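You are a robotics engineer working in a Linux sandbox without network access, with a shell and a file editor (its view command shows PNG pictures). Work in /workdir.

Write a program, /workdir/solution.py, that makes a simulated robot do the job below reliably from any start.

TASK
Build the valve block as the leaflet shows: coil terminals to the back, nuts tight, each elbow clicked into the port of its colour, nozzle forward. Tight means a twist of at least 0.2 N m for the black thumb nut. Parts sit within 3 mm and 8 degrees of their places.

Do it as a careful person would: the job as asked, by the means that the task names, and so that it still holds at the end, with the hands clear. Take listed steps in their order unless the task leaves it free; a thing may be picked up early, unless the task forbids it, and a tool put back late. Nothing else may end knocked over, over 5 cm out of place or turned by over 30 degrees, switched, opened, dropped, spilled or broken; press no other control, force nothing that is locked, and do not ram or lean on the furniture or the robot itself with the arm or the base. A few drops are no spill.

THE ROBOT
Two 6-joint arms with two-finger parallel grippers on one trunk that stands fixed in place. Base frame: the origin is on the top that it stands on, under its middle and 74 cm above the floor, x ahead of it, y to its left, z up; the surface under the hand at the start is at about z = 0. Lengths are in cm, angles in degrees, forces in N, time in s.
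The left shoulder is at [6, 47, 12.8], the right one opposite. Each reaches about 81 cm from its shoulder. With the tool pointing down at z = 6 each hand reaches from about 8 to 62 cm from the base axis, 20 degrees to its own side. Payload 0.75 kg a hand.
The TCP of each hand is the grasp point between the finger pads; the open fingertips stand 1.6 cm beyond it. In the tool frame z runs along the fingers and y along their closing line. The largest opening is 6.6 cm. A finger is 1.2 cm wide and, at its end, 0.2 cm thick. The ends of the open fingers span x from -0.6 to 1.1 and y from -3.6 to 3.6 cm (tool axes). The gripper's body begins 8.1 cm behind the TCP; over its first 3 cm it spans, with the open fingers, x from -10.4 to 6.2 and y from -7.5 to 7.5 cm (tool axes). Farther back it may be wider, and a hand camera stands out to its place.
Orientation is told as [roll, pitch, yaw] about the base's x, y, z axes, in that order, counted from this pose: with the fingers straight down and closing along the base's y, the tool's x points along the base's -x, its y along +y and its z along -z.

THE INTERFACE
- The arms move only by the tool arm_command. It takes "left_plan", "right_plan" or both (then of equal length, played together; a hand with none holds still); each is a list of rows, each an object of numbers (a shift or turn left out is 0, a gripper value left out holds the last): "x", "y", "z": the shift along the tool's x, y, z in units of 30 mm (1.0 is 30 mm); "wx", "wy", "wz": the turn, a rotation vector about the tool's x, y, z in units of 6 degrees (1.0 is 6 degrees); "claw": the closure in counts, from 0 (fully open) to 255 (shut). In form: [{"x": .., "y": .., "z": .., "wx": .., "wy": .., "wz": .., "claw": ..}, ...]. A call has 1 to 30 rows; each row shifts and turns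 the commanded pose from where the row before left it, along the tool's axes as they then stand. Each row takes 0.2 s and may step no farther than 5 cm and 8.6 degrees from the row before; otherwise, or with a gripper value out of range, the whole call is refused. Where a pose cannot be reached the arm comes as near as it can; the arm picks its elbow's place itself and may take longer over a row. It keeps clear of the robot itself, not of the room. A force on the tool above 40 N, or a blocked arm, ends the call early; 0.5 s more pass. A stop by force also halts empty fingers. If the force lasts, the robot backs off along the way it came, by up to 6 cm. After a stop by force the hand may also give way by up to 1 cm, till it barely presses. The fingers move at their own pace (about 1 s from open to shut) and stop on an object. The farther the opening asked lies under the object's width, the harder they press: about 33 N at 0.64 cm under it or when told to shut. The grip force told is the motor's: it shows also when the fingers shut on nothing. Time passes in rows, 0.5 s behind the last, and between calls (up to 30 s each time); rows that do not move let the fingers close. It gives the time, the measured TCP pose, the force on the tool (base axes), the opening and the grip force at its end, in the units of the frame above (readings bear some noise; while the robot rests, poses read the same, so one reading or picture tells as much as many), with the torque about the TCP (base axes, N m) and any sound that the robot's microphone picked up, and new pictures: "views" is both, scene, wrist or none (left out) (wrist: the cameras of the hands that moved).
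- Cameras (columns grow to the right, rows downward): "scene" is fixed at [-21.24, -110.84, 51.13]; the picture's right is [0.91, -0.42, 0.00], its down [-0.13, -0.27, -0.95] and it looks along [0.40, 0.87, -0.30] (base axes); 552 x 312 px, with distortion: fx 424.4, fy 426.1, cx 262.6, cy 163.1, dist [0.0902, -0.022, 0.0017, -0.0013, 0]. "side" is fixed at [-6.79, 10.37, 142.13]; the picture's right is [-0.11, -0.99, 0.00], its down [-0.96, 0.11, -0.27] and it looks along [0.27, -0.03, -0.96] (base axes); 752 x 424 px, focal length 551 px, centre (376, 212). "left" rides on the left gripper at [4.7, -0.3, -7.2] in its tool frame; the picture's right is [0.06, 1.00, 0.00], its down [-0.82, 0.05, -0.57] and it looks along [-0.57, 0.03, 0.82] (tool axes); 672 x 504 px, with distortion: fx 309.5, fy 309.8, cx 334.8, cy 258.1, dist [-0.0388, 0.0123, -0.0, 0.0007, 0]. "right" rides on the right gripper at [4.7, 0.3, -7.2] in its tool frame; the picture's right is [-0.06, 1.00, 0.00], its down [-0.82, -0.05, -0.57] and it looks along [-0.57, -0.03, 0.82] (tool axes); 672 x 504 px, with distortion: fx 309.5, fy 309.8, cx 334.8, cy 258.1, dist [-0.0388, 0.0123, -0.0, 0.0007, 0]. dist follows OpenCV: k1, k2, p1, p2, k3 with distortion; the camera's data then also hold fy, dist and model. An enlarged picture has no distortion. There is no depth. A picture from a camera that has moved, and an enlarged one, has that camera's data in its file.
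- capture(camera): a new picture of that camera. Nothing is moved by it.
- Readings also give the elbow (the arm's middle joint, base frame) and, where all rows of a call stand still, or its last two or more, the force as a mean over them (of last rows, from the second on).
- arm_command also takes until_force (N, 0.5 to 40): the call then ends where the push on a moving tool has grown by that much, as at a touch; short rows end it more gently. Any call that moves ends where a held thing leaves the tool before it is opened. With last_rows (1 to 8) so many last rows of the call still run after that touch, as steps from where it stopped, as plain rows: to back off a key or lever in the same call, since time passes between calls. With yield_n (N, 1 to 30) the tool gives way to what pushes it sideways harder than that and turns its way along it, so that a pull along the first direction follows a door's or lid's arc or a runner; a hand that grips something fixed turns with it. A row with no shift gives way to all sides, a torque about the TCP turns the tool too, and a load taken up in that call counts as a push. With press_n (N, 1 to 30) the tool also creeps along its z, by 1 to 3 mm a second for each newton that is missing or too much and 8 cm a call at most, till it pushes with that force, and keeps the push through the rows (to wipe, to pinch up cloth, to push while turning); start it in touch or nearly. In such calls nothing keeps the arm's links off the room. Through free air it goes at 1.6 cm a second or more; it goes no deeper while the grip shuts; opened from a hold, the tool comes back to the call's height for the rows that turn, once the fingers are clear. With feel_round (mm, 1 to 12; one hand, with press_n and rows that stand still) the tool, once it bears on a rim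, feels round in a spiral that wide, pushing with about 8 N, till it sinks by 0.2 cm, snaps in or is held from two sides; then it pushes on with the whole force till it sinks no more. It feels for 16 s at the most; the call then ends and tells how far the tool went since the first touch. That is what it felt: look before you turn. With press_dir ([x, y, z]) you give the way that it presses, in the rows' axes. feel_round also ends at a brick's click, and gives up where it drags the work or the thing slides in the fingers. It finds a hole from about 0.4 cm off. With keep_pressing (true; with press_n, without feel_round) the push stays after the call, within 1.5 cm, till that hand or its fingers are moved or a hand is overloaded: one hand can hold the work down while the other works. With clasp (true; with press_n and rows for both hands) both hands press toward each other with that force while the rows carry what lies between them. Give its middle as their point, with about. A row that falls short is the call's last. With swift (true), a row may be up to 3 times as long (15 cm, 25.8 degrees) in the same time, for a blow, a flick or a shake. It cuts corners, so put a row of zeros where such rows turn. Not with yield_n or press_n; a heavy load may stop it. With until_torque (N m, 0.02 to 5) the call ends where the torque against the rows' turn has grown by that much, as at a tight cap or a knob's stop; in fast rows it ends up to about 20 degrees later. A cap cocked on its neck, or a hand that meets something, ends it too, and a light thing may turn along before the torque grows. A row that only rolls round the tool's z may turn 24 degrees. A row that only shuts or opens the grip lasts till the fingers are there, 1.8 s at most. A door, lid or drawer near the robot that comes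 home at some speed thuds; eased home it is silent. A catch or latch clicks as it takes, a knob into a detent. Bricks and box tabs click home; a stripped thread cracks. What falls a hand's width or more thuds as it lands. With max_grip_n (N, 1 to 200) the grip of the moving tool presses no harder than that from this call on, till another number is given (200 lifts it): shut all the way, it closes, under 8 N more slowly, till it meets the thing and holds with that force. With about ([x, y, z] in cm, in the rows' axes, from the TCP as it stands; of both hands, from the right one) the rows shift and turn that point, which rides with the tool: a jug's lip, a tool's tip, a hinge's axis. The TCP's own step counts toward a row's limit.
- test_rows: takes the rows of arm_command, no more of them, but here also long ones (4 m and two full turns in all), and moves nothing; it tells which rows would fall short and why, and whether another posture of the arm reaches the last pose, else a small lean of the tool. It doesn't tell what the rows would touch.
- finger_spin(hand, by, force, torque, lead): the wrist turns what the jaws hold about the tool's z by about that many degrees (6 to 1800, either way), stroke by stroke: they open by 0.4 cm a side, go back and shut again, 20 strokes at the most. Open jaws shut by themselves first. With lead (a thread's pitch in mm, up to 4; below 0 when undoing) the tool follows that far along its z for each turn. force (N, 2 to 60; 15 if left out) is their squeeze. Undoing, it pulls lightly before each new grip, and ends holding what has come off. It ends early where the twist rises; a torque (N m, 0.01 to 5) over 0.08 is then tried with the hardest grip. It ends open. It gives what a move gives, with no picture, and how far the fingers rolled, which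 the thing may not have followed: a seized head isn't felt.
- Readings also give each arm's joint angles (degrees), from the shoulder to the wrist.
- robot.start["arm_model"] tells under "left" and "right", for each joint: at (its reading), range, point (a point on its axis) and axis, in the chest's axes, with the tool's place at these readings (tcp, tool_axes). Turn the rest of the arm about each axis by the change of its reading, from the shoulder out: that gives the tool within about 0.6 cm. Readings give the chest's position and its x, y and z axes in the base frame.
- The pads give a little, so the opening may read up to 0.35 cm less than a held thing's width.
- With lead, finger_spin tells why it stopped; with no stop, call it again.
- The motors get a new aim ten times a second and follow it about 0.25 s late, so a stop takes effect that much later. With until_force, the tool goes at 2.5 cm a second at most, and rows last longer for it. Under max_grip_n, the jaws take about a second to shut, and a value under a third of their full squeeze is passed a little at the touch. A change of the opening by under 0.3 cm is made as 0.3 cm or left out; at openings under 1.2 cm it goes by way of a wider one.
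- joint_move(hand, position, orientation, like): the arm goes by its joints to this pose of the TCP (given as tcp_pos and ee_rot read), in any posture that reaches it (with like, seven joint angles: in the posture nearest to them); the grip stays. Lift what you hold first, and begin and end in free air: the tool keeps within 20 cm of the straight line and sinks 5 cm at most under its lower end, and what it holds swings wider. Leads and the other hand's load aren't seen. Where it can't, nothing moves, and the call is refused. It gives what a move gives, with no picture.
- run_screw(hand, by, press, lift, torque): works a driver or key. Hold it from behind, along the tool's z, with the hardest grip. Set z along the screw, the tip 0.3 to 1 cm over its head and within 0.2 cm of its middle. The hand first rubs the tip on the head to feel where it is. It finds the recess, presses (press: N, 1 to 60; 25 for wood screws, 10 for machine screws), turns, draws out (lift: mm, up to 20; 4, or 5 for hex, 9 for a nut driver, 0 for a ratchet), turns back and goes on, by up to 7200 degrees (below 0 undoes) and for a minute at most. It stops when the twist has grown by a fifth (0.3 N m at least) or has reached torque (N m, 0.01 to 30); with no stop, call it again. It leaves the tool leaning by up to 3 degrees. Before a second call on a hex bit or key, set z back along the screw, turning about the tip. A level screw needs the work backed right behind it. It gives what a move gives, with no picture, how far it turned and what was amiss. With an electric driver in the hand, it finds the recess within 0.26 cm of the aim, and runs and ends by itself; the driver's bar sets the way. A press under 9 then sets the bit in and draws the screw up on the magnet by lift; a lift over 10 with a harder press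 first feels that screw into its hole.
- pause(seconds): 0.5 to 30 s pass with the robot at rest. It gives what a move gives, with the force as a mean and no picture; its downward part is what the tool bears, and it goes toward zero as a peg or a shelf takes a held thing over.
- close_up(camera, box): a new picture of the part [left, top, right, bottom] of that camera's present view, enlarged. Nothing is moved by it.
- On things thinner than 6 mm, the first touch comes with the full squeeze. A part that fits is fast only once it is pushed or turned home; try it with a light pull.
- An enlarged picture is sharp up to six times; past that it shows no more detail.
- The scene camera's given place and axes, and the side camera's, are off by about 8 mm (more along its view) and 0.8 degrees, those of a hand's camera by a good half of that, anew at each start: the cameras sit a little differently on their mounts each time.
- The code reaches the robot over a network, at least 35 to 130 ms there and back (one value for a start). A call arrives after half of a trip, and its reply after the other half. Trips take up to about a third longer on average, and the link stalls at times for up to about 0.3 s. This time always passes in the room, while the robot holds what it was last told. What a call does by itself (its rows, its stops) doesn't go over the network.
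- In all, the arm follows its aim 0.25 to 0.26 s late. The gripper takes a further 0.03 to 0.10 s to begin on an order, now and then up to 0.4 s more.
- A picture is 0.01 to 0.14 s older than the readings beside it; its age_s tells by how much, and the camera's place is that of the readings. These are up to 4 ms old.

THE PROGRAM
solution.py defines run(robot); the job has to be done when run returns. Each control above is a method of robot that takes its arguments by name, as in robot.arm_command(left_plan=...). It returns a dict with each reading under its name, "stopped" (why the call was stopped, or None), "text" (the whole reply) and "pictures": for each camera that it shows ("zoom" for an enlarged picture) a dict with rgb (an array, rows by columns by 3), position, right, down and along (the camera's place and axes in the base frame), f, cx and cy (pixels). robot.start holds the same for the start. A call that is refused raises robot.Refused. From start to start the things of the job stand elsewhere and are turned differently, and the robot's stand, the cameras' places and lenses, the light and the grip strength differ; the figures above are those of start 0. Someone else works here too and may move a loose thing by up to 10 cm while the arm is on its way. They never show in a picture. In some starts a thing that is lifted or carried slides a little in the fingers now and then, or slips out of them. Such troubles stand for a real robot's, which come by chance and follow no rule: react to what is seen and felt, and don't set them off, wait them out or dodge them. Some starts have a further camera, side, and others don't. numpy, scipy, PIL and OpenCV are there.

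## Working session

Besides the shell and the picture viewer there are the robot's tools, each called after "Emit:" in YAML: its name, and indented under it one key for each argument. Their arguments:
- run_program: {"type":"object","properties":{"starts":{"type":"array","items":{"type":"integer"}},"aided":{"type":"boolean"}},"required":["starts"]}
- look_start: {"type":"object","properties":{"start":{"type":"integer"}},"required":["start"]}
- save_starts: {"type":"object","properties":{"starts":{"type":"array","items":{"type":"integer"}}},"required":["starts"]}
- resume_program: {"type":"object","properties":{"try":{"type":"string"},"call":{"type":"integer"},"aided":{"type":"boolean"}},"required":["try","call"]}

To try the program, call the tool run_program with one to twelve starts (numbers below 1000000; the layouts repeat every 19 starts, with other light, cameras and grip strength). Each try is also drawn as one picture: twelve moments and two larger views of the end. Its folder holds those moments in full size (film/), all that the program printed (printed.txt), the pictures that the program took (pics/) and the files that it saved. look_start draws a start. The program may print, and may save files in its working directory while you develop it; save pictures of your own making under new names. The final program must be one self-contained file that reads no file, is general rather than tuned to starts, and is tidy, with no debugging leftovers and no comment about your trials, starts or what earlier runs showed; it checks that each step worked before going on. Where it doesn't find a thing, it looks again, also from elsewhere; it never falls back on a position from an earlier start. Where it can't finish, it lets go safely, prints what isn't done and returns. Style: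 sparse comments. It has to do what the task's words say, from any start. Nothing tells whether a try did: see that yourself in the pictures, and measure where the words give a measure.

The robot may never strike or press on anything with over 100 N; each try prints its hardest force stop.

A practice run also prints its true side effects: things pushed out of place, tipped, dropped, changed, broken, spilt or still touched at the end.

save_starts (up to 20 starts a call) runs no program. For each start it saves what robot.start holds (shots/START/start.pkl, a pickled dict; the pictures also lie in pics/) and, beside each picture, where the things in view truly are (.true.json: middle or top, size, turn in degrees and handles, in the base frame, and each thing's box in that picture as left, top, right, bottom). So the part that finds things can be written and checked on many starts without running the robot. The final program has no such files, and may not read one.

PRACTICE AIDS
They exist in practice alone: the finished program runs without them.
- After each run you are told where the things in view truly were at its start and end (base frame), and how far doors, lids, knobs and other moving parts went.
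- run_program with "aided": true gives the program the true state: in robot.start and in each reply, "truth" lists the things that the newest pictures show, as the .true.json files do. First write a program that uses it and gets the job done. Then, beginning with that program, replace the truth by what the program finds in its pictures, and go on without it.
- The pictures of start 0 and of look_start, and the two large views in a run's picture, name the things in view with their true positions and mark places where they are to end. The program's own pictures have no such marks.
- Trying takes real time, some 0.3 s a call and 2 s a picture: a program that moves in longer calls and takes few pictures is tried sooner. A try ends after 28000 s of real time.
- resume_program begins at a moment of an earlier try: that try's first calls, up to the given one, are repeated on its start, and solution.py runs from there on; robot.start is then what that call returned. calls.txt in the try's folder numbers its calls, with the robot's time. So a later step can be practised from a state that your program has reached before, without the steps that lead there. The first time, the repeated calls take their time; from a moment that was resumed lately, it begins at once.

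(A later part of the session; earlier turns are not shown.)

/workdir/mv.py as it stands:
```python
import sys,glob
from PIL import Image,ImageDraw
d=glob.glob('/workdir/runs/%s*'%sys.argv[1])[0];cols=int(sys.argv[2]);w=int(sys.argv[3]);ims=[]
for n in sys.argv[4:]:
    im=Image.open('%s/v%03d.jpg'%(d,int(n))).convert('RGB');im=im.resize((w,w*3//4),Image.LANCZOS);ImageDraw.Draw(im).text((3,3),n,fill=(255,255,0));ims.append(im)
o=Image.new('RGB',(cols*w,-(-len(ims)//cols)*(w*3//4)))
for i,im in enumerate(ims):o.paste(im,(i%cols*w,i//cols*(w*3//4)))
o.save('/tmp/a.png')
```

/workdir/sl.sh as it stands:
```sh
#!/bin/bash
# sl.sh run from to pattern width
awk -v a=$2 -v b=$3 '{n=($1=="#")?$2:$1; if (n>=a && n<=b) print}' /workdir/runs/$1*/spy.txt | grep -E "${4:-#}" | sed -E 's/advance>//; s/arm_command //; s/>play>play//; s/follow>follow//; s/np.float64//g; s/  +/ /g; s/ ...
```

```bash
cd /workdir/dev; sed -n 331,760p h_job.py
```

```text
        def height():
            return at(arm.pose, point)[2] - at(goal, point)[2]

        kind = arm.load.kind
        point = at(arm.load.hold, (0, 0, kind.points[:, 2].min()))
        arm.settle(raised(goal, height()), 0.3, 0.5, 1.5, 1, point)
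        arm.move(raised(goal, depth + 0.7), 0.3)
        idle = np.clip(arm.force[2], -1, 4)
        arm.nudge(goal, point, height() - depth - 0.3)
        inside, stalls = False, 0
        log = []  #D
        for _ in range(30):
            start, push = height(), (12 if inside else 6) + stalls / 3
            arm.nudge(goal, point, np.clip((push + idle - arm.force[2]) * arm.give, -0.3, height() + 0.5))
            arm.check_grip()
            log.append('%d: %.1f %.1f %.2f %.1f F%.0f;' % (stalls, *drift(goal, arm.pose, point) * (10, 10, 1), (height() - depth) * 10, arm.force[2] - idle))  #D
            bearing = arm.force[2] - idle > 0.6 * push
            if height() < (min(0.4 + 0.12 * stalls, 0.7) if bearing and kind in ELBOWS.values() else 0.2):
                note('INSERTED', *log, height())
                return True
            if not inside and height() < depth - 0.35:
                inside, goal = True, frame((*drift(goal, arm.pose, point)[:2], 0)) @ goal
            if bearing and height() > start - 0.2:
                stalls += 1
                if stalls > 6:
                    break
                radius = 0.06 * stalls + 0.04
                arm.stir(point, radius, 6 * radius * (kind is BAR))
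        note('STUCK', *log)
        return False

    def click(self, arm):
        forces = [14, 20, 25, 29, 32, 34, 36, None, 35, 37]
        while arm.part not in self.clicked:
            if not forces:
                arm.push(0)
                raise Trouble('the %s does not click' % arm.part.name)
            force = forces.pop(0)
            if force:
                arm.push(force)
            else:
                arm.stir(PAD, 0.1, 2)
            note('push', force, arm.force, arm.pose[:3, 3])

    def tighten(self, seat):
        """Tightens a nut with the arm that reaches it best. The hand leans no more than the reach needs."""
        pads, options = at(seat.pose, (0, 0, NUT_GRIP - NUT_START)), []
        for arm, lean in itertools.product(self.arms, np.arange(0, 9, 0.5)):
            hand = tool(pads, heading(pads - arm.chain.shoulder), -lean) @ frame((0, 0, -PAD[2] - lean / 40))
            options.append((arm.strain(hand) + lean + 20 * max(1.4 - arm.joints(hand)[1], 0), arm, hand))
        _, arm, hand = min(options, key=lambda option: option[0])
        note('tighten', arm.side, np.degrees(np.arccos(-hand[2, 2])), arm.joints(hand)[1])
        if not self.use(arm).travel(hand @ BACK, self.ground, NUT_OPEN):
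            raise Trouble('the nut is out of reach')
        tight = self.screw(arm, self.sight_place(arm.look(), seat, hand))
        arm.move(arm.pose @ BACK)
        seen = self.sight_left(arm, NUT, seat, seat.pose)
        if not tight or seen is not None and seen[0] > 0.5:
            raise Trouble('the nut does not get tight')

    def screw(self, arm, hand):
        """Turns the nut down, stroke by stroke, till it withstands the torque twice."""
        def centred():
            return hand @ frame(R=rz(heading((inv(hand) @ arm.pose)[:, 0])))

        torque, bearing, width, (first, last) = 0.26, False, NUT.grasps[0].width, arm.limits[5]
        arm.roll(first - arm.q[5], 23)
        arm.move(centred(), 0.3)
        for _ in range(14):
            arm.settle(centred(), 0.2, 0.2, 2, 4, PAD)
            arm.grip(0)
            if abs(arm.opening - width) > 0.35:
                arm.grip(NUT_OPEN)
                break
            start = arm.q[5]
            arm.roll(*((115, 4) if bearing else (last - start, 12)), until_torque=torque)
            stopped, turned = arm.reply['stopped'] or '', arm.q[5] - start
            note('stroke', turned, arm.torque, arm.opening, (arm.pose - hand)[:3, 3], stopped[30:70])
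            held = abs(arm.opening - width) < 0.15
            arm.push(0)
            arm.grip(NUT_OPEN)
            if bearing and held and 'torque' in stopped and turned < 30:
                return True
            if stopped and 'torque' not in stopped:
                torque = max(torque - 0.015, 0.23)
            bearing = bool(stopped)
            arm.settle(raised(centred(), 0.2), 0.4, 0.35, 2, 4, PAD)
            if not arm.roll((0 if bearing else first) - arm.q[5], 23, until_torque=0.25):  # a finger met the bar
                note('BAR', arm.torque, (arm.pose - hand)[:3, 3])
                hand = raised(hand, 0.2)
        return False

    def advance(self, kind):
        """Takes a part to its seat, or to where it can be grasped better."""
        self.placing = None
        self.plan = Plan(self.arms, self.bench, self.next_part(kind), self.used, kind in self.clicked)
        self.ground = self.bench.ground(floor=3)
        arm = self.pick(self.plan)
        if kind in self.clicked:
            self.swivel(arm, self.plan)
        elif arm.load.lifts:
            self.lift(arm, self.plan)
            self.sight_load(arm)
            self.put(arm, self.plan)
        else:
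            self.drag(arm, self.plan)

    def recover(self):
        """Puts down what a hand still holds, and looks for what it has lost."""
        for arm in self.arms:
            if arm.holding and arm.load.lifts and arm.load.kind not in self.clicked:
                self.attempt(self.put, arm, self.plan, False)
            if arm.holding:
                arm.move(raised(arm.pose, min(2 - arm.pose[2, 3], 0.1)), 0.3, until_force=18)
                arm.release(self.plan.ground)
            if arm.last_seen is not None:
                start, end = arm.last_seen, at(arm.pose, PAD)
                if arm.load:
                    arm.release(self.plan.ground)
                arm.last_seen, self.bench.tumbled = None, True
                if self.placing and self.confirm(arm, self.plan.kind, *self.placing):
                    continue
                for spot in np.linspace(start, end, int(norm(end - start) / 15 + 1.7)) * (1, 1, 0):
                    self.bench.update([self.view(spot, 26)], spot, 14)
                if sum(thing.kind is arm.part for thing in self.bench.loose) < len(self.bench.vacancies(arm.part)):
                    self.search_block(arm.part)

    def attempt(self, step, *arguments):
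        try:
            step(*arguments)
        except Exception as trouble:
            note('TROUBLE', trouble)
            self.trouble = trouble
            return False
        return True

    def fit_all(self, kinds):
        tries = dict.fromkeys(kinds, 0)
        while missing := [kind for kind in kinds if self.bench.vacancies(kind)]:
            kind = min(missing, key=lambda kind: tries[kind] // 6)
            if tries[kind] > 8 + 2 * kind.count:
                raise Trouble('gave up on the %s: %s' % (kind.name, self.trouble))
            tries[kind] += 1
            checkpoint(self, kind.name)
            if not self.attempt(self.advance, kind):
                self.attempt(self.recover)
            self.ground = self.bench.ground(floor=3)

    def build(self):
        for kind in PLUNGER, COIL, BAR, NUT:
            self.fit_all([kind])
        for seat in self.bench.seats(NUT):
            if self.tight > (seat.pose[1, 3] < self.bench.block[1, 3]): continue  #D
            checkpoint(self, 'tighten')
            if not any(self.attempt(self.tighten, seat) for _ in range(4)):
                raise self.trouble
            self.tight += 1
        self.fit_all(ELBOWS.values())
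        for thing in [thing for thing in self.bench.built[:-1] if thing.kind in self.clicked]:
            self.bench.built.remove(thing)  # a later elbow's fitting may have turned it
            self.confirm(None, thing.kind, self.bench.seats(thing.kind)[0], thing.pose)
        self.fit_all(ELBOWS.values())

    def undone(self):
        built = [thing.kind for thing in self.bench.built]
        steps = [('fitting the ' + kind.name, built.count(kind), kind.count)
                 for kind in (PLUNGER, COIL, BAR, NUT, *ELBOWS.values())]
        steps.insert(4, ('tightening the nut', self.tight, NUT.count))
        return ['%s (%d of %d done)' % step for step in steps if step[1] < step[2]]


def run(robot):
    job = Job(robot)
    job = resumed(robot) or job  #D
    if job.bench.block is not None: job.prepare = int  #D
    if job.attempt(job.prepare) and job.attempt(job.build):
        print('The valve block is built.')
    else:
        note('NOT DONE', job.trouble)
        print('Not done: %s. Reason: %s.' % (', '.join(job.undone()), job.trouble))
        job.attempt(job.recover)
    for arm in job.arms:
        job.attempt(job.park, arm)
```

```bash
cd /workdir/dev; cat c2_find.py; cat b_shape.py
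```

```text
# ---------------------------------------------------------------- finding things

CORNER, CELL, SIZE = np.array([-15.0, -65.0]), 0.2, (475, 650)
GRID = CORNER + CELL * np.moveaxis(np.indices(SIZE), 0, -1)


def share(views, names, z):
    """For each cell of the bench: which share of the pictures shows these colours at this height."""
    flats = np.array([view.flat((*CORNER, z), CELL, SIZE) for view in views])
    return (among(flats, names).sum(0) / ((flats > 0).sum(0) + 0.2)).astype(np.float32)


def peaks(image, least, apart):
    n = 2 * int(apart / CELL) + 1
    cells = np.argwhere((image >= cv2.dilate(image, np.ones((n, n)))) & (image > least))
    kept = []
    for cell in sorted(cells, key=lambda cell: -image[tuple(cell)]):
        if all(norm(cell - other) * CELL > apart for other in kept):
            kept.append(cell)
    return [CORNER + CELL * cell for cell in kept]


def find_tent(bare, block):
    """The middle of the leaflet's front edge: where the bare mat ends behind the block."""
    stencil = np.pad(np.full((40, 210), -1, np.float32), ((8, 0), (8, 8)), constant_values=2)
    options = []
    for yaw in np.arange(-21, 21.1, 1.5):
        T = block @ frame(R=rz(yaw)) @ frame((5, -50, 0))
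        warp = np.c_[T[1::-1, 1::-1], (T[1::-1, 3] - CORNER[::-1]) / CELL]
        turned = cv2.warpAffine(bare.astype(np.float32), warp, (500, 130), flags=cv2.WARP_INVERSE_MAP, borderValue=0.5)
        _, score, _, (j, i) = cv2.minMaxLoc(cv2.matchTemplate(turned, stencil, cv2.TM_CCORR))
        options.append((score, T @ frame(((i + 8) * CELL, (j + 113) * CELL, 0))))
    return max(options, key=lambda option: option[0])[1]


def nearest(views, point, count=3):
    seeing = [view for view in views if view.shows(point[None])[0]]
    return sorted(seeing, key=lambda view: norm(view.eye - point) ** 2 / view.eye[2])[:count]


def match(look, spot, views, rests, roam):
    """The poses near a spot, best first, in which the part's colours fit the pictures."""
    centre, cell = np.r_[spot, at(rests[0][0], look.points)[:, 2].max() - 0.4], np.clip(look.radius / 18, 0.08, 0.22)
    half, slide = int((look.radius + 0.7) / cell), int(roam / cell)
    paints = sorted({names for _, names in look.patches})
    sheets = []
    for view in nearest(views, centre, None):
        labels = view.flat(centre - np.array([1, 1, 0]) * (half + slide) * cell, cell, (2 * (half + slide) + 1,) * 2)
        if labels[half + slide, half + slide] and len(sheets) < 3:
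            layers = [among(labels, names) for names in paints + [look.patches[-1][1]]]
            sheets.append((view.eye, np.float32(layers + [labels > 0])))
    found = []
    for (rest, odd), yaw in itertools.product(rests, look.turns) if sheets else ():
        T = frame((*spot, 0), rz(yaw)) @ rest
        patches = [at(T, P) for P, _ in look.patches]
        total = weight = 0
        for eye, layers in sheets:
            canvas = np.zeros((2 * half + 1,) * 2, np.uint8)
            for i in np.argsort([-norm(P.mean(0) - eye) for P in patches]):
                P = eye + (patches[i] - eye) * (centre[2] - eye[2]) / (patches[i][:, 2:] - eye[2])
                rim = cv2.convexHull(np.int32(((P - centre)[:, 1::-1] / cell + half) * 16))
                cv2.fillConvexPoly(canvas, rim, paints.index(look.patches[i][1]) + 1, shift=4)
            outside = cv2.distanceTransform(np.uint8(canvas == 0), cv2.DIST_L2, 3) * cell
            masks = [(canvas == i + 1) * bool(names) for i, names in enumerate(paints)]
            masks += [(outside > 0.15) & (outside < 0.8), np.any(masks, 0)]
            *hits, stray, seen = (cv2.matchTemplate(layer, np.float32(mask), cv2.TM_CCORR)
                                  for layer, mask in zip(layers, masks))
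            part = seen / (masks[-1].sum() + 1)
            overlap = part * sum(hits) / (0.6 * seen + 0.4 * masks[-1].sum() + 2 * stray + 1)
            total += overlap + 2 * cv2.dilate(overlap, np.ones((5, 5)))
            weight += part + 2 * cv2.dilate(part, np.ones((5, 5)))
        _, score, _, (j, i) = cv2.minMaxLoc(total / (weight + 0.03))
        found.append((score - odd, frame(((i - slide) * cell, (j - slide) * cell, 0)) @ T))
    return sorted(found, key=lambda pair: -pair[0])


def edge_maps(view):
    """For eight directions: how clearly an edge runs that way near each pixel."""
    logs = np.log(view.rgb + 15)
    slopes = np.stack([cv2.Sobel(logs, -1, *order, scale=1 / 8) for order in ((1, 0), (0, 1))], -1)
    slope = np.take_along_axis(slopes, norm(slopes).argmax(2)[..., None, None], 2)[:, :, 0]
    strength, angle = np.clip(norm(slope) / 0.04 - 0.2, 0, 1), np.radians(heading(slope))
    maps = [cv2.dilate(np.float32(strength * np.sin(angle - k * np.pi / 8) ** 8), np.ones((3, 3))) for k in range(8)]
    return cv2.GaussianBlur(np.dstack(maps), (0, 0), 1)


def match_edges(kind, spots, views):
    """The poses on these spots, best first, in which the part's outline fits the pictures."""
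    maps, centre, found = [edge_maps(view) for view in views], spots.mean(0), []
    poses = [frame(R=rz(yaw)) @ rest for look in kind.looks for rest, _ in look.rests for yaw in look.turns]
    if kind in ELBOWS.values():
        poses += list(frame((0, 0, -kind.points[:, 2].min()), rz(np.arange(0, 360, 15))))
    for T in poses:
        total = count = 0
        for view, image in zip(views, maps):
            P, D, _ = kind.shape.edges(at(inv(T), view.eye - centre))
            P, ahead = (at(T, X[::len(P) // 60 + 1]) for X in (P, P + 0.01 * D))
            way = np.int32(np.round(heading(view.pixels(centre + ahead) - view.pixels(centre + P)) / 22.5)) % 8
            seen = view.read(view.labels, spots[:, None] + P) > 0
            total += (view.read(image, spots[:, None] + P, way) * seen).mean(1)
            count += seen.mean(1)
        score = total / (count + 0.5)
        found.append((score.max(), frame(spots[score.argmax()]) @ T))
    return [pose for _, pose in sorted(found, key=lambda pair: -pair[0])]


# ---------------------------------------------------------------- shapes

# How the logarithm of the colour changes on crossing an edge inward.
INK = {name: np.array(v) / max(norm(np.array(v, float)), 1) for name, v in dict(
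    any=(0, 0, 0), dark=(-1, -1, -1), light=(1, 1, 1), grey=(2, -1, 0), orange=(1, 0, -1),
    red=(2, -1, -1), yellow=(1, 1, -2), green=(-1, 2, -1), blue=(-1, -1, 2)).items()}


class Solid:
    """A convex body."""

    def __init__(self, points, ink='any'):
        hull = ConvexHull(points)
        self.points, self.ink = hull.points[hull.vertices], ink
        self.planes = np.unique(hull.equations.round(4), axis=0)

    def hides(self, eye, P, grow, far=1):
        gap = -(self.planes[:, :3] @ eye + self.planes[:, 3] - grow)
        rate = (P - eye) @ self.planes[:, :3].T
        t = gap / np.where(np.abs(rate) < 1e-9, 1e-9, rate)
        return np.where(rate < 0, t, 0).max(1) < np.where(rate >= 0, t, far).min(1).clip(max=far)

    def outline(self, eye):
        rays = self.points - eye
        ahead, across, _ = np.linalg.svd(rays.mean(0)[None])[2]
        flat = np.c_[rays @ across, rays @ np.cross(across, ahead)] / (rays @ ahead)[:, None]
        flat[:, 0] *= np.sign(ahead @ rays[0])
        return self.points[cv2.convexHull((flat * 500).astype(np.float32), returnPoints=False)[:, 0]]


def loop(centre, radius, n=32):
    return centre + np.reshape(radius, (-1, 1)) * rz(np.arange(n) * 360 / n)[..., 0]


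def oblong(x, y, z, cut=0.0):
    corners = [(x[1], y[1] - cut), (x[1] - cut, y[1]), (x[0] + cut, y[1]), (x[0], y[1] - cut),
               (x[0], y[0] + cut), (x[0] + cut, y[0]), (x[1] - cut, y[0]), (x[1], y[0] + cut)]
    return np.c_[corners, np.full(8, z)][::1 if cut else 2]


def lathe(profile, ink='any', T=np.eye(4)):
    return Solid(at(T, np.vstack([loop((0, 0, z), r, 24) for r, z in profile])), ink)


def box(x, y, z, ink='any', cut=0.0, bevel=0.0):
    inner = np.add(x, (bevel, -bevel)), np.add(y, (bevel, -bevel))
    return Solid(np.vstack([oblong(*inner, h, max(cut - bevel, 0)) for h in z]
                           + [oblong(x, y, h, cut) for h in (z[0] + bevel, z[1] - bevel)]), ink)


def along(polygon, step):
    """Points and directions along a closed polygon."""
    side = np.roll(polygon, -1, 0) - polygon
    length = norm(side)
    ends = np.cumsum(length)
    s = np.arange(step / 2, ends[-1], step)
    i = np.searchsorted(ends, s)
    direction = side[i] / length[i, None]
    return polygon[i] + (s - ends[i] + length[i])[:, None] * direction, direction


class Shape:
    """Convex solids, and marks: polygons that run anticlockwise round the normal of their face."""

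    def __init__(self, solids, marks=(), step=0.12):
        self.solids, self.marks, self.step = solids, marks, step

    def edges(self, eye):
        """Points of the outlines and marks that are seen from the eye, their directions and inks."""
        lines = [(solid.outline(eye), solid.ink, solid) for solid in self.solids]
        lines += [(P, ink, None) for P, ink in self.marks if np.cross(P[1] - P[0], P[2] - P[1]) @ (eye - P[0]) > 0]
        out = []
        for polygon, ink, own in lines:
            P, D = along(polygon, self.step)
            seen = np.ones(len(P), bool)
            for solid in self.solids:
                if solid is not own:
                    seen &= ~solid.hides(eye, P, -0.02, 9 if own and solid.ink == ink else 1)
            out.append(np.c_[P, D, np.tile(INK[ink], (len(P), 1))][seen])
        return np.hsplit(np.vstack(out), 3)
```

```bash
cd /workdir; ./sl.sh 067_start84 225 400 '#' 220; cat dev/t52.py; cat dev/c_view.py
```

```text
 # 225 in hand 0.88 [ 0.12 0. 0.03 -0.13 -1.21 -0. 0. ]
 # 227 put stop [26.12 26.22 0. ] 0.0 4
 # 228 in hand 0.87 [-0. 0. 0. -0.1 0.06 -0.05 0. ]
 # 231 released 4.14 [-0.6 0.7 -3. ]
 # 232 left coil 0.28 [-0.75 -0.19] [-0.25 -0.1 -0.75 -0.9 -1.39 -0.19 0.04] [0.28]
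 # 235 left coil 0.12 [-0.41 16.17] [-0.18 -0.01 -0.41 0.31 -0.49 16.17 0.01] [0.12]
 # 235 TROUBLE the coil is not where it was put
 # 238 === checkpoint coil
 # 242 inspect coil [26.88 12.57 1.4 ] 0.72/0.90/0.9 0.67/0.79/0.3 0.66/0.80/0.3 0.65/0.80/0.3 0.54/0.21/0.6 0.53/0.21/0.5 0.51/0.07/0.3 0.51/0.23/0.3 [ 0.13 -0.03 0.01 0.16 0.25 -2.02 -0. ]
 # 244 pick left cost 1.0 tilt 0.3 width 2.8 4.6 True True
 # 245 hover 0.55 [ 0.03 -0. 0.02 -0.7 -0.03 -0.06 -0. ]
 # 250 gripped [ 0.03 0.01 -0.08 -0.26 -0.22 -0.24] 2.74 2.8 [ 0.8 -0.3 5. ]
 # 252 in hand 0.61 [-0.08 0. -0.07 0.21 -1.03 -0.14 -0. ]
 # 254 put final [26.87 -3.01 3.4 ] 2.3 0.0
 # 255 in hand 0.58 [-0.04 -0. -0. 0.03 1.91 0.04 0. ]
 # 256 target 0.89 490 [ 0.01 -0.03 -0.01 -0.01 0.05 0.01 0. ]
 # 264 INSERTED 0: 0.1 -1.1 0.13 -0.1 F-1; 0: -0.1 -0.4 0.10 -5.9 F-1; 0: 0.1 -0.2 0.08 -14.5 F-1; 0: 0.2 0.0 -0.07 -19.7 F-0; 0: 0.3 0.1 -0.11 -26.2 F2; -0.32
 # 267 released 4.14 [ 0.4 -0.2 -2.1]
 # 268 target 0.81 412 [ 0.05 -0.02 0.02 0.07 0.04 0.04 -0. ]
 # 268 left coil 0.51 [-0.04 -0.2 ] [ 0. -0.02 -0.04 -0.08 -0.08 -0.2 0. ] [0.51 0.51]
 # 268 === checkpoint coil
 # 272 inspect coil [24. 20.55 1.4 ] 0.72/0.95/0.9 0.63/0.81/0.3 0.63/0.85/0.2 0.63/0.84/0.2 0.54/0.20/0.6 0.54/0.19/0.5 0.53/0.20/0.3 0.51/0.20/0.4 0.29/0.13/0.4 [-0.03 0.04 0.01 0. -0.08 -3.54 -0. ]
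 # 274 pick left cost 1.33 tilt 9.93 width 2.8 3.8 True True
 # 275 hover 0.74 [ 0.03 0.02 0.01 0.06 -0.13 -0.05 -0. ]
 # 278 gripped [ 0.06 -0.17 0.11 0.19 0.03 0.39] 2.74 2.8 [-1.2 2. 3.9]
 # 280 in hand 0.63 [-0.07 0.01 -0.11 0.1 -0.41 -0.1 -0. ]
 # 282 TROUBLE the left arm did not get to its pose
 # 290 === checkpoint coil
 # 294 inspect coil [19.79 30.16 1.4 ] 0.72/0.82/1.0 0.67/0.79/0.3 0.66/0.80/0.4 0.65/0.82/0.2 0.56/0.18/0.8 0.55/0.23/0.3 0.53/0.21/0.4 0.39/0.27/0.3 0.37/0.11/0.5 [ 0.02 -0.02 0.01 0.1 0.2 6.07 -0. ]
 # 297 pick left cost 3.23 tilt 5.12 width 2.8 4.6 True True
 # 298 hover 0.74 [-0.01 0.03 0.03 0.11 -0.18 0. -0.01]
 # 303 gripped [-0.05 -0.09 0.04 0.06 0.11 0.22] 2.74 2.8 [ 2.4 -3. 0.3]
 # 305 in hand 0.65 [ 0.18 0. 0. -0.11 -0.21 -0.13 -0. ]
 # 308 put final [26.86 0.99 3.4 ] 2.3 0.0
 # 309 in hand 0.56 [ 0.01 -0. 0. -0. 0.05 -0.03 -0. ]
 # 310 target 0.89 314 [ 0.05 -0.02 0.03 -0.04 -0.15 0.06 -0. ]
 # 318 INSERTED 0: 1.5 -0.5 0.14 -0.6 F4; 0: -0.0 -0.5 0.13 -1.2 F0; 0: -0.1 -0.6 0.05 -4.2 F1; 0: 0.2 0.3 0.00 -10.6 F2; 0: 0.0 0.2 -0.04 -18.0 F2; 0: 0.1 0.3 -0.08 -26.6 F2; -0.36
 # 321 released 3.14 [ 0.7 0.6 -2.9]
 # 322 target 0.77 248 [ 0.05 0.02 0.03 0.01 -0.06 0.11 -0. ]
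 # 322 left coil 0.53 [-0.04 -1.1 ] [-0.01 0.01 -0.04 -0.11 0.1 -1.1 -0. ] [0.53 0.52]
 # 322 === checkpoint coil
 # 326 inspect coil [25.35 25.94 1.4 ] 0.71/0.91/1.0 0.64/0.85/0.3 0.63/0.84/0.4 0.62/0.84/0.3 0.51/0.22/0.5 0.51/0.22/0.6 0.50/0.20/0.3 0.50/0.19/0.3 [ 0.08 -0.08 0.02 -0.06 -0.07 -0.2 -0.01]
 # 328 pick left cost 3.24 tilt 5.02 width 2.8 4.6 True True
 # 329 hover 0.71 [ 0.01 0.02 0.01 0.22 0.24 0.06 -0. ]
 # 333 gripped [ 0.01 0.05 0.04 0.23 -0.12 0.15] 2.74 2.8 [1.1 0.4 7.3]
 # 335 in hand 0.66 [-0.11 0.01 -0.1 -0.16 0.04 -0.23 -0. ]
 # 338 put final [26.88 -7.01 3.4 ] 2.3 0.0
 # 339 in hand 0.59 [ 0.03 -0. 0.11 0.15 2.86 0.04 0. ]
 # 340 target 0.88 366 [ 0.01 0.05 -0.01 0.14 0.06 0.08 0. ]
 # 350 INSERTED 0: -0.4 -0.6 -0.01 -0.8 F1; 0: -0.4 -0.6 -0.13 -0.9 F5; 1: -0.4 -1.2 -0.27 -0.5 F8; 2: -0.4 -0.9 -0.31 -12.1 F0; 2: 0.1 0.1 -0.22 -21.3 F1; 0.17
 # 353 released 3.14 [ 0.3 1.6 -3.6]
 # 354 target 0.79 346 [ 0.04 0. 0.01 0.04 -0.02 0.01 -0. ]
 # 354 left coil 0.5 [-0.02 -0.07] [ 0.01 0. -0.02 -0.15 0.13 -0.07 0. ] [0.5 0.5]
 # 354 === checkpoint coil
 # 358 inspect coil [28.05 15.43 1.4 ] 0.65/0.72/0.8 0.61/0.71/0.3 0.59/0.71/0.3 0.59/0.70/0.3 0.50/0.13/0.4 0.50/0.11/0.3 0.48/0.11/0.4 0.48/0.09/0.5 [ 0.02 -0.02 0.01 -0.03 -0.03 -5. -0.01]
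 # 360 pick left cost 6.33 tilt 10.03 width 2.8 4.6 True True
 # 361 hover 0.54 [ 0.04 -0.02 0.02 -0.75 0.16 -0.01 -0. ]
 # 369 gripped [ 0.06 -0.01 0.1 -0.08 -0.03 -0.19] 2.74 2.8 [ 1.7 -2.7 0.2]
 # 371 slid? 0.49 0.49 [-0.03 0.01 -0.02 -0.15 -0.97 -0.25]
 # 371 in hand 0.49 [-0.03 0.01 -0.03 -0.17 -0.99 -0.26 -0. ]
 # 373 put stop [34.22 -0.12 0. ] 0.0 4
 # 374 in hand 0.51 [ 0.01 0. 0. -0.01 0.08 -0.09 0. ]
 # 377 released 4.14 [-1.2 0.5 -3.5]
 # 378 left coil 0.51 [0.16 0. ] [ 0.14 0.07 0.16 -0.91 -1.44 0. 0.01] [0.51]
 # 378 === checkpoint coil
 # 383 pick right cost 1.54 tilt 10.0 width 2.8 4.6 True True
 # 384 hover 0.63 [ 0.18 0.02 0.01 -0.21 -0.33 0.09 -0. ]
 # 391 gripped [ 0.02 0.12 0.13 -0.02 -0.26 0. ] 2.75 2.8 [2.8 5.2 3.6]
 # 393 in hand 0.54 [ 0.05 0. -0.02 0.13 -0.03 0.18 -0. ]
 # 396 put final [ 26.89 -11.01 3.4 ] 2.3 0.0
 # 397 in hand 0.52 [-0.01 0. -0.01 0.25 -0.13 -0.07 -0. ]
 # 398 target 0.93 258 [ 0.04 -0.01 0.03 0.06 -0.06 -0.08 -0. ]
from off import *
import numpy as np
np.set_printoptions(precision=2, suppress=True, linewidth=200)
exec(code(*ALL))
job = checkpoint_job(globals(), '/workdir/runs/066_start74/cp145.pkl')
arm = job.arms[0]
print(arm.q, arm.chain.limits[4])
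for dz in (0, 5, 10, 15, 20, 25):
    T = raised(arm.pose, dz); U = arm.within_reach(T)
    print(dz, arm.joints(T)[0], arm.joints(U), offset(T, U), arm.straight(arm.pose, U)[:, 4])
for p in ((60, 10, 20), (55, -5, 28)):
    T = tool(p); U = arm.within_reach(T); print(arm.joints(T)[1], arm.joints(U), offset(T, U))
print(len(NUT.points), NUT.radius, NUT.middle)


# ---------------------------------------------------------------- pictures

# Colours as logarithms of red and of blue over green, once the mat's has been brought to its own.
PALETTE = [('mat', -0.57, -0.25), ('mat', -0.76, -0.29), ('mat', -0.38, -0.16), ('dark', 0, 0), ('dark', -0.08, 0.05),
           ('wood', 0.14, -0.3), ('red', 0.55, -0.05), ('red', 1, -0.1), ('orange', 0.6, -0.75), ('orange', 0.95, -0.7),
           ('yellow', 0.2, -1.35), ('yellow', 0.1, -0.9), ('green', -0.85, -0.48), ('green', -0.58, -0.48),
           ('blue', -0.5, 0.45)]
LABELS = 'unseen', 'mat', 'dark', 'grey', 'light', 'wood', 'orange', *COLOURS


def colour_table():
    grid = np.stack(np.meshgrid(*[np.arange(-2, 2, 0.025)] * 2, indexing='ij'), -1)
    nearest = np.argmin([norm(grid - entry[1:]) for entry in PALETTE], 0)
    return np.array([LABELS.index(entry[0]) for entry in PALETTE], np.uint8)[nearest]


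COLOUR_TABLE = colour_table()
EXACT = cv2.INTER_NEAREST | cv2.WARP_INVERSE_MAP


def among(labels, names):
    return np.isin(np.arange(len(LABELS)), [LABELS.index(name) for name in names.split()])[labels]


class View:
    """An undistorted picture, with the camera's pose and the solids that stand in its way."""

    def __init__(self, picture):
        rgb, self.f, self.centre = picture['rgb'], picture['f'], np.array([picture['cx'], picture['cy']])
        if 'dist' in picture:
            lens = [np.array([[self.f, 0, picture['cx']], [0, fy, picture['cy']], [0, 0, 1]])
                    for fy in (picture['fy'], self.f)]
            rgb = cv2.undistort(rgb, lens[0], np.array(picture['dist']), None, lens[1])
        self.rgb = cv2.GaussianBlur(rgb.astype(np.float32), (0, 0), 0.7)
        self.size, self.pose, self.screens = np.array(rgb.shape[1::-1]), camera_pose(picture), []
        self.raw = rgb  #D
        logs = np.log(self.rgb + 6)
        self.chroma = logs[..., ::2] - logs[..., 1:2]

    @property
    def eye(self):
        return self.pose[:3, 3]

    def pixels(self, P):
        P = at(inv(self.pose), P)
        return P[..., :2] / np.maximum(P[..., 2:], 1e-3) * self.f + self.centre

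    def on_plane(self, uv, z):
        uv = (np.asarray(uv, float) - self.centre) / self.f
        ray = np.concatenate([uv, np.ones_like(uv[..., :1])], -1) @ self.pose[:3, :3].T
        return self.eye + ray * ((z - self.eye[2]) / np.minimum(ray[..., 2:], -1e-3))

    def read(self, image, P, *layer):
        u, v = np.moveaxis(np.clip(self.pixels(P) + 0.5, 0, self.size - 1).astype(int), -1, 0)
        return image[(v, u, *layer)]

    def shows(self, P, border=3):
        uv = self.pixels(P)
        seen = ((uv > border) & (uv < self.size - 1 - border)).all(-1)
        for T, solid in self.screens:
            seen[seen] = ~solid.hides(at(inv(T), self.eye), at(inv(T), P[seen]), 0.03)
        return seen

    def ignore(self, P):
        """Leaves out what lies in line with these points."""
        self.screens.append((np.eye(4), Solid(np.vstack([self.eye + k * (P - self.eye) for k in (0.1, 0.2)]))))

    def label(self, screens=()):
        """Names the colour of each pixel; hidden ones and those seen at a glancing angle stay unseen."""
        chroma, green = self.chroma[::4, ::4], self.rgb[::4, ::4, 1]
        mat = (chroma[..., 0] < -0.3) & (np.abs(chroma[..., 1] + 0.24) < 0.2) & (green > 40)
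        cast, light = (np.median(chroma[mat], 0) - PALETTE[0][1:], np.median(green[mat])) if mat.any() else (0, 130)
        i = np.clip((self.chroma - cast + 2) * 40 + 0.5, 0, 159).astype(int)
        self.labels = COLOUR_TABLE[i[..., 0], i[..., 1]]
        self.labels += among(self.labels, 'dark') * np.uint8(np.digitize(self.rgb[..., 1] / light, (0.68, 0.9)))
        u, v = np.meshgrid(*[(np.arange(n, dtype=np.float32) - c) / self.f for n, c in zip(self.size, self.centre)])
        up = self.pose[2]
        self.labels[(u * up[0] + v * up[1] + up[2] > -0.4 * np.sqrt(u * u + v * v + 1)) | ~self.rgb.any(2)] = 0
        self.labels[self.silhouette(self.screens + list(screens))] = 0
        self.labels[[0, -1]] = self.labels[:, [0, -1]] = 0

    def silhouette(self, solids):
        mask = np.zeros(self.labels.shape, np.uint8)
        for T, solid in solids:
            P = at(inv(self.pose) @ T, solid.points)
            front, back = P[P[:, 2] > 0.5], P[P[:, 2] <= 0.5, None]
            if len(front):
                cuts = front + (back - front) * (front[:, 2:] - 0.5) / (front - back)[..., 2:]
                P = np.vstack([front, cuts.reshape(-1, 3)])
                cv2.fillConvexPoly(mask, cv2.convexHull(np.int32(P[:, :2] / P[:, 2:] * self.f + self.centre)), 1)
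        return cv2.dilate(mask, np.ones((5, 5))) > 0

    def homography(self, corner, cell):
        """From a level grid, with x down the rows and y along them, to the picture."""
        lens = np.array([[self.f, 0, self.centre[0]], [0, self.f, self.centre[1]], [0, 0, 1]])
        grid = np.array([[0, cell, corner[0]], [cell, 0, corner[1]], [0, 0, corner[2]], [0, 0, 1]])
        return lens @ inv(self.pose)[:3] @ grid

    def flat(self, corner, cell, size):
        return cv2.warpPerspective(self.labels, self.homography(corner, cell), size[::-1], flags=EXACT)

    def find_edges(self, P, D, ink, reach):
        """For points on an edge: the best step in colour across it, within so many pixels."""
        uv = self.pixels(P)
        t = self.pixels(P + 0.01 * D) - uv
        t /= norm(t)[:, None] + 1e-12
        n = t[:, ::-1] * (-1, 1)
        s = np.arange(-int(reach) - 2, int(reach) + 2.1, 0.5)
        line = (uv[:, None] + s[:, None] * n[:, None]).astype(np.float32)
        colour = sum(cv2.remap(self.rgb, line + np.float32(k * t[:, None]), None, cv2.INTER_LINEAR,
                               borderMode=cv2.BORDER_REPLICATE) for k in (-1, 0, 1)) / 3
        step, s = norm(colour[:, 3:-1] - colour[:, 1:-3]), s[3:-3]
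        change = np.log((colour[:, :-6] + 15) / (colour[:, 6:] + 15))
        match = np.where(ink.any(1)[:, None], np.einsum('nsc,nc->ns', change, ink), norm(change))
        match *= (step[:, 1:-1] >= step[:, :-2]) & (step[:, 1:-1] >= step[:, 2:])
        i, k = np.argmax(match.clip(max=0.6) * np.exp(-(s / reach) ** 2), 1), np.arange(len(P))
        a, b, c = step[k, i], step[k, i + 1], step[k, i + 2]
        shift = s[i] + 0.25 * np.clip((a - c) / (a - 2 * b + c - 1e-9), -1, 1)
        return uv + shift[:, None] * n, n, np.clip((match[k, i] - 0.03) / 0.12, 0, 1)


def camera_pose(picture):
    axes = np.c_[picture['right'], picture['down'], picture['along']]
    return frame(picture['position'], Rotation.from_matrix(axes).as_matrix())


class Fit:
    """A shape's pose drawn onto the edges in pictures. It may move about the pivot by about `spread`.

    A small thing's size in the picture says little about its distance, so a seventh number takes that up."""

    def __init__(self, views, shape, pose, spread, reach, pivot=None):
        pivot = frame(pose[:3, 3]) if pivot is None else pivot
        self.pose, self.score, self.count, self.info, self.moved = pose, 0.0, 0, np.zeros((7, 7)), np.zeros(7)
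        points = at(pose, shape.edges(at(inv(pose), views[0].eye))[0])
        if len(points) < 6:
            return
        self.ray = points.mean(0) - views[0].eye
        spread = np.r_[spread, 0.025 / norm(np.cross(points - points.mean(0), self.ray / norm(self.ray))).mean()]
        local, prior, d = inv(pivot) @ pose, np.diag(1 / np.square(spread)), np.zeros(7)
        for share in (1, 1, 0.7, 0.5, 0.3, 0.2, 0.1, 0):
            matches = []
            for view in views:
                T = frame(d[6] * self.ray) @ self.pose
                P, D, ink = shape.edges(at(inv(T), view.eye))
                seen = view.shows(at(T, P))
                if seen.sum() > 5:
                    P, D = P[seen], D[seen] @ T[:3, :3].T
                    scale = view.f / norm(at(T, P.mean(0)) - view.eye)
                    span = max(2.0, 0.04 * scale, share * reach * scale)
                    blur = max(0.8, 0.022 * scale)
                    matches.append((view, P, span, *view.find_edges(at(T, P), D, ink[seen], span)))
            if not matches:
                return
            for _ in range(3):
                J, error, weight, span = np.hsplit(np.vstack([self.rows(pivot, d, *m) for m in matches]), (7, 8, 9))
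                trust = weight / (1 + (error / (0.25 * span)) ** 2) * (2 / span) ** 0.5
                self.info = J.T @ (J * trust)
                A = np.linalg.cholesky(self.info + prior)
                b = np.linalg.solve(A, self.info @ d - (J.T @ (trust * error))[:, 0])
                d = lsq_linear(A.T, b, np.outer((-2.5, 2.5), spread), 'bvls').x
                self.pose = pivot @ twist(d) @ local
        self.count, self.score, self.moved = len(error), np.mean(weight / (1 + (error / blur) ** 4)), d

    def rows(self, pivot, d, view, P, span, found, normal, weight):
        X = at(self.pose, P)
        uv = view.pixels(X + d[6] * self.ray)
        slope = np.c_[normal * view.f, -((uv - view.centre) * normal).sum(1)] / at(inv(view.pose), X)[:, 2:]
        slope = slope @ view.pose[:3, :3].T
        shift = slope @ pivot[:3, :3]
        spin = np.radians(np.cross(at(inv(pivot), X) - d[:3], shift))
        return np.c_[shift, spin, slope @ self.ray, ((uv - found) * normal).sum(1), weight, np.full(len(P), span)]


def weighting(info, floor):
    """The matrix that scales a pose's misfit by how sure the fit was; it is never surer than `floor`."""
    return np.linalg.cholesky(np.linalg.inv(np.linalg.inv(info + 1e-3 * np.eye(6)) + np.diag(np.square(floor)))).T


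def plugged(view, mouth):
    """Whether a plunger's even grey top fills the mouth of a brass tube."""
    disc = loop(mouth, np.linspace(0.05, 0.3, 4).repeat(8))
    green, chroma = view.read(view.rgb, disc)[:, 1], view.read(view.chroma, disc)
    return view.shows(disc).mean() > 0.9 and norm(chroma).mean() < 0.4 and green.std() < 0.25 * green.mean()


def find_rings(view):
    """The colours and centres of what looks like the ring round a port."""
    vivid = (norm(view.chroma) > 0.3) & (view.rgb.max(2) > 50)
    _, _, stats, centres = cv2.connectedComponentsWithStats(vivid.astype(np.uint8))
    rings = []
    for p in view.on_plane(centres[stats[:, 4] > 40], TOP):
        band, rim = loop(p, 0.8), loop(p, 1.35)
        if view.shows(band).all() and view.read(vivid, band).mean() > 0.8 and view.read(vivid, rim).mean() < 0.2:
            hue = heading(np.median(view.read(view.chroma, band), 0))
            rings.append((COLOURS[np.argmin(np.abs(wrap(hue - np.array([-5, -80, -155, 125]))))], p))
    return rings
```

```bash
cd /workdir; python3 mv.py 067_start84 3 600 358 361 371 374 378 393; cat dev/off.py; cat dev/t51.py
```

```text
"""Offline helpers: load the code and recorded data."""
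import glob, json, pickle, sys, os, time
def code(*extra):
    src = ''.join(open('/workdir/dev/' + f).read() for f in ('a_geo.py b_shape.py b2_things.py c_view.py d_arm.py d2_ground.py'.split() + list(extra) + ['dbg.py']))
    open('/tmp/joined.py', 'w').write(src)
    return compile(src, '/tmp/joined.py', 'exec')
def folder(s):
    return '/workdir/runs/%03d_start%d/' % (14 if s == 0 else 15 if s < 10 else 16, s)
def truth(s):
    T = {}
    for f in glob.glob('/workdir/shots/%d/pics/*.true.json' % s):
        for t in json.load(open(f))['things']:
            T[(t['name'], tuple(t['centre']))] = t
    return [T[k] for k in sorted(T)]
class Fake:
    def __init__(self, s):
        self.start = pickle.load(open(folder(s) + 'spy.pkl', 'rb'))[2]
def logs(s):
    return pickle.load(open(folder(s) + 'log.pkl', 'rb'))
def note(*a): print('  #', *a)
def world(G, s, tags=('survey', 'cal', 'fingers')):
    C = pickle.load(open('/workdir/dev/cal.pkl', 'rb'))[s]
    job = G['Job'](Fake(s)); job.block = C['block']; job.ports = G['COLOURS']; arms = {a.side: a for a in job.arms}; job.views = []
    for a in job.arms: a.errors, a.tip = C['errors'][a.side]
    for l in logs(s):
        if l['tag'] in tags:
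            v = G['View'](l['pic']); v.q, v.opening, v.arm, v.tag = l['q'], l['opening'], arms[l['side']], l['tag']; job.views.append(v.arm.register(v))
    return job
def views(G, run, upto=9999, only=None):
    f = open(sorted(glob.glob('/workdir/runs/%s*' % run.rstrip('/')))[0] + '/views.pkl', 'rb'); out = {}
    while True:
        try: l = pickle.load(f)
        except EOFError: return out
        if l["n"] > upto: return out
        if only is not None and l['n'] not in only: continue
        if 'fits' in l: out[l['n']].fits = l['fits']; continue
        import cv2
        T = l['pose']; v = G['View'](dict(rgb=cv2.imdecode(l['jpg'], 1), f=l['f'], cx=l['centre'][0], cy=l['centre'][1], position=T[:3, 3], right=T[:3, 0], down=T[:3, 1], along=T[:3, 2]))
        v.hand, v.opening, v.q, v.side = l['hand'], l['opening'], l['q'], l['side']
        v.screens = [(v.hand, s) for s in G['fingers'](v.opening) + G['finger_roots'](v.opening)]; out[l['n']] = v
def checkpoint_job(G, path):
    K = {k.name: k for k in [G['PLUNGER'], G['COIL'], G['BAR'], G['NUT'], G['RACK'], *G['ELBOWS'].values()]}
    class U(pickle.Unpickler):
        def persistent_load(s, i): return None if i in ('robot', 'ground', 'reply') else G[i[1:]] if i[0] == '.' else K[i]
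    return U(open(path, 'rb')).load()
def survey(G, run, upto=None):
    """The job of a run after its survey, and the views of that survey."""
    d = sorted(glob.glob('/workdir/runs/%s*' % run.rstrip('/')))[0]
    n = min(int(os.path.basename(p)[2:-4]) for p in glob.glob(d + '/cp*.pkl'))
    job = checkpoint_job(G, d + '/cp%d.pkl' % n); arms = {a.side: a for a in job.arms}
    V = [v for k, v in views(G, run, n).items() if k <= n]
    for v in V: v.arm = arms[v.side]; v.arm.register(v)
    return job, V
ALL = ('c2_find.py', 'f_bench.py', 'g_plan.py', 'h_job.py')
from off import *
import numpy as np, re
np.set_printoptions(precision=2, suppress=True, linewidth=200)
exec(code(*ALL))
old = NUT.shape
hub = lathe([(0.7, 0), (0.7, 0.47)], 'dark')
shapes = dict(old=old, hub=Shape(old.solids + [hub], old.marks, 0.08))
def sight(view, shape, hold):
    tilts = (0, 5, -5) if shape is not old else (0, 5, -5, 12, -12, 25, -25)
    pads, spread = view.hand @ frame(PAD), [0.3, 0.03, 0.2, 0.5, 3, 0.5]
    fit = Fit([view], shape, view.hand @ hold, spread, 0.3, pads); s0 = fit.score
    if fit.score < 0.5:
        slides = [pads @ frame((x, 0, z), ry(tilt)) @ frame(-PAD) @ hold for x, z in ((0, 0), (0.5, 0.3), (-0.5, -0.3)) for tilt in tilts]
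        best = max((Fit([view], shape, T, spread, 0.3, pads) for T in slides), key=lambda fit: fit.score)
        fit = best if best.score > fit.score + 0.1 else fit
    for _ in range(3):
        if np.abs(fit.moved[:6] / spread).max() > 2: fit = Fit([view], shape, fit.pose, spread, 0.3, pads)
    d = offset(pads, fit.pose @ inv(hold) @ frame(PAD))
    return '%.2f %.2f x%5.2f z%5.2f t%5.1f' % (s0, fit.score, d[0], d[2], d[4])
for d in sorted(sum([glob.glob('/workdir/runs/%s*' % r) for r in sys.argv[1:]], [])):
    ns, k, first = [], '', False
    for l in open(d + '/spy.txt'):
        if 'checkpoint' in l: k = l.split()[4]
        if ' gripped ' in l: first = True
        if ' in hand ' in l and k == 'nut' and first: ns.append(int(l.split()[1])); first = False
    for n, v in views(globals(), os.path.basename(d), max(ns), set(ns)).items():
        g = max(NUT.grasps, key=lambda g: (v.hand @ g.hold)[2, 2])
        print(os.path.basename(d), n, '%4.0f' % np.degrees(np.arcsin(v.hand[2, 0])), ' | '.join(sight(v, s, g.hold) for s in shapes.values()), flush=True)
```

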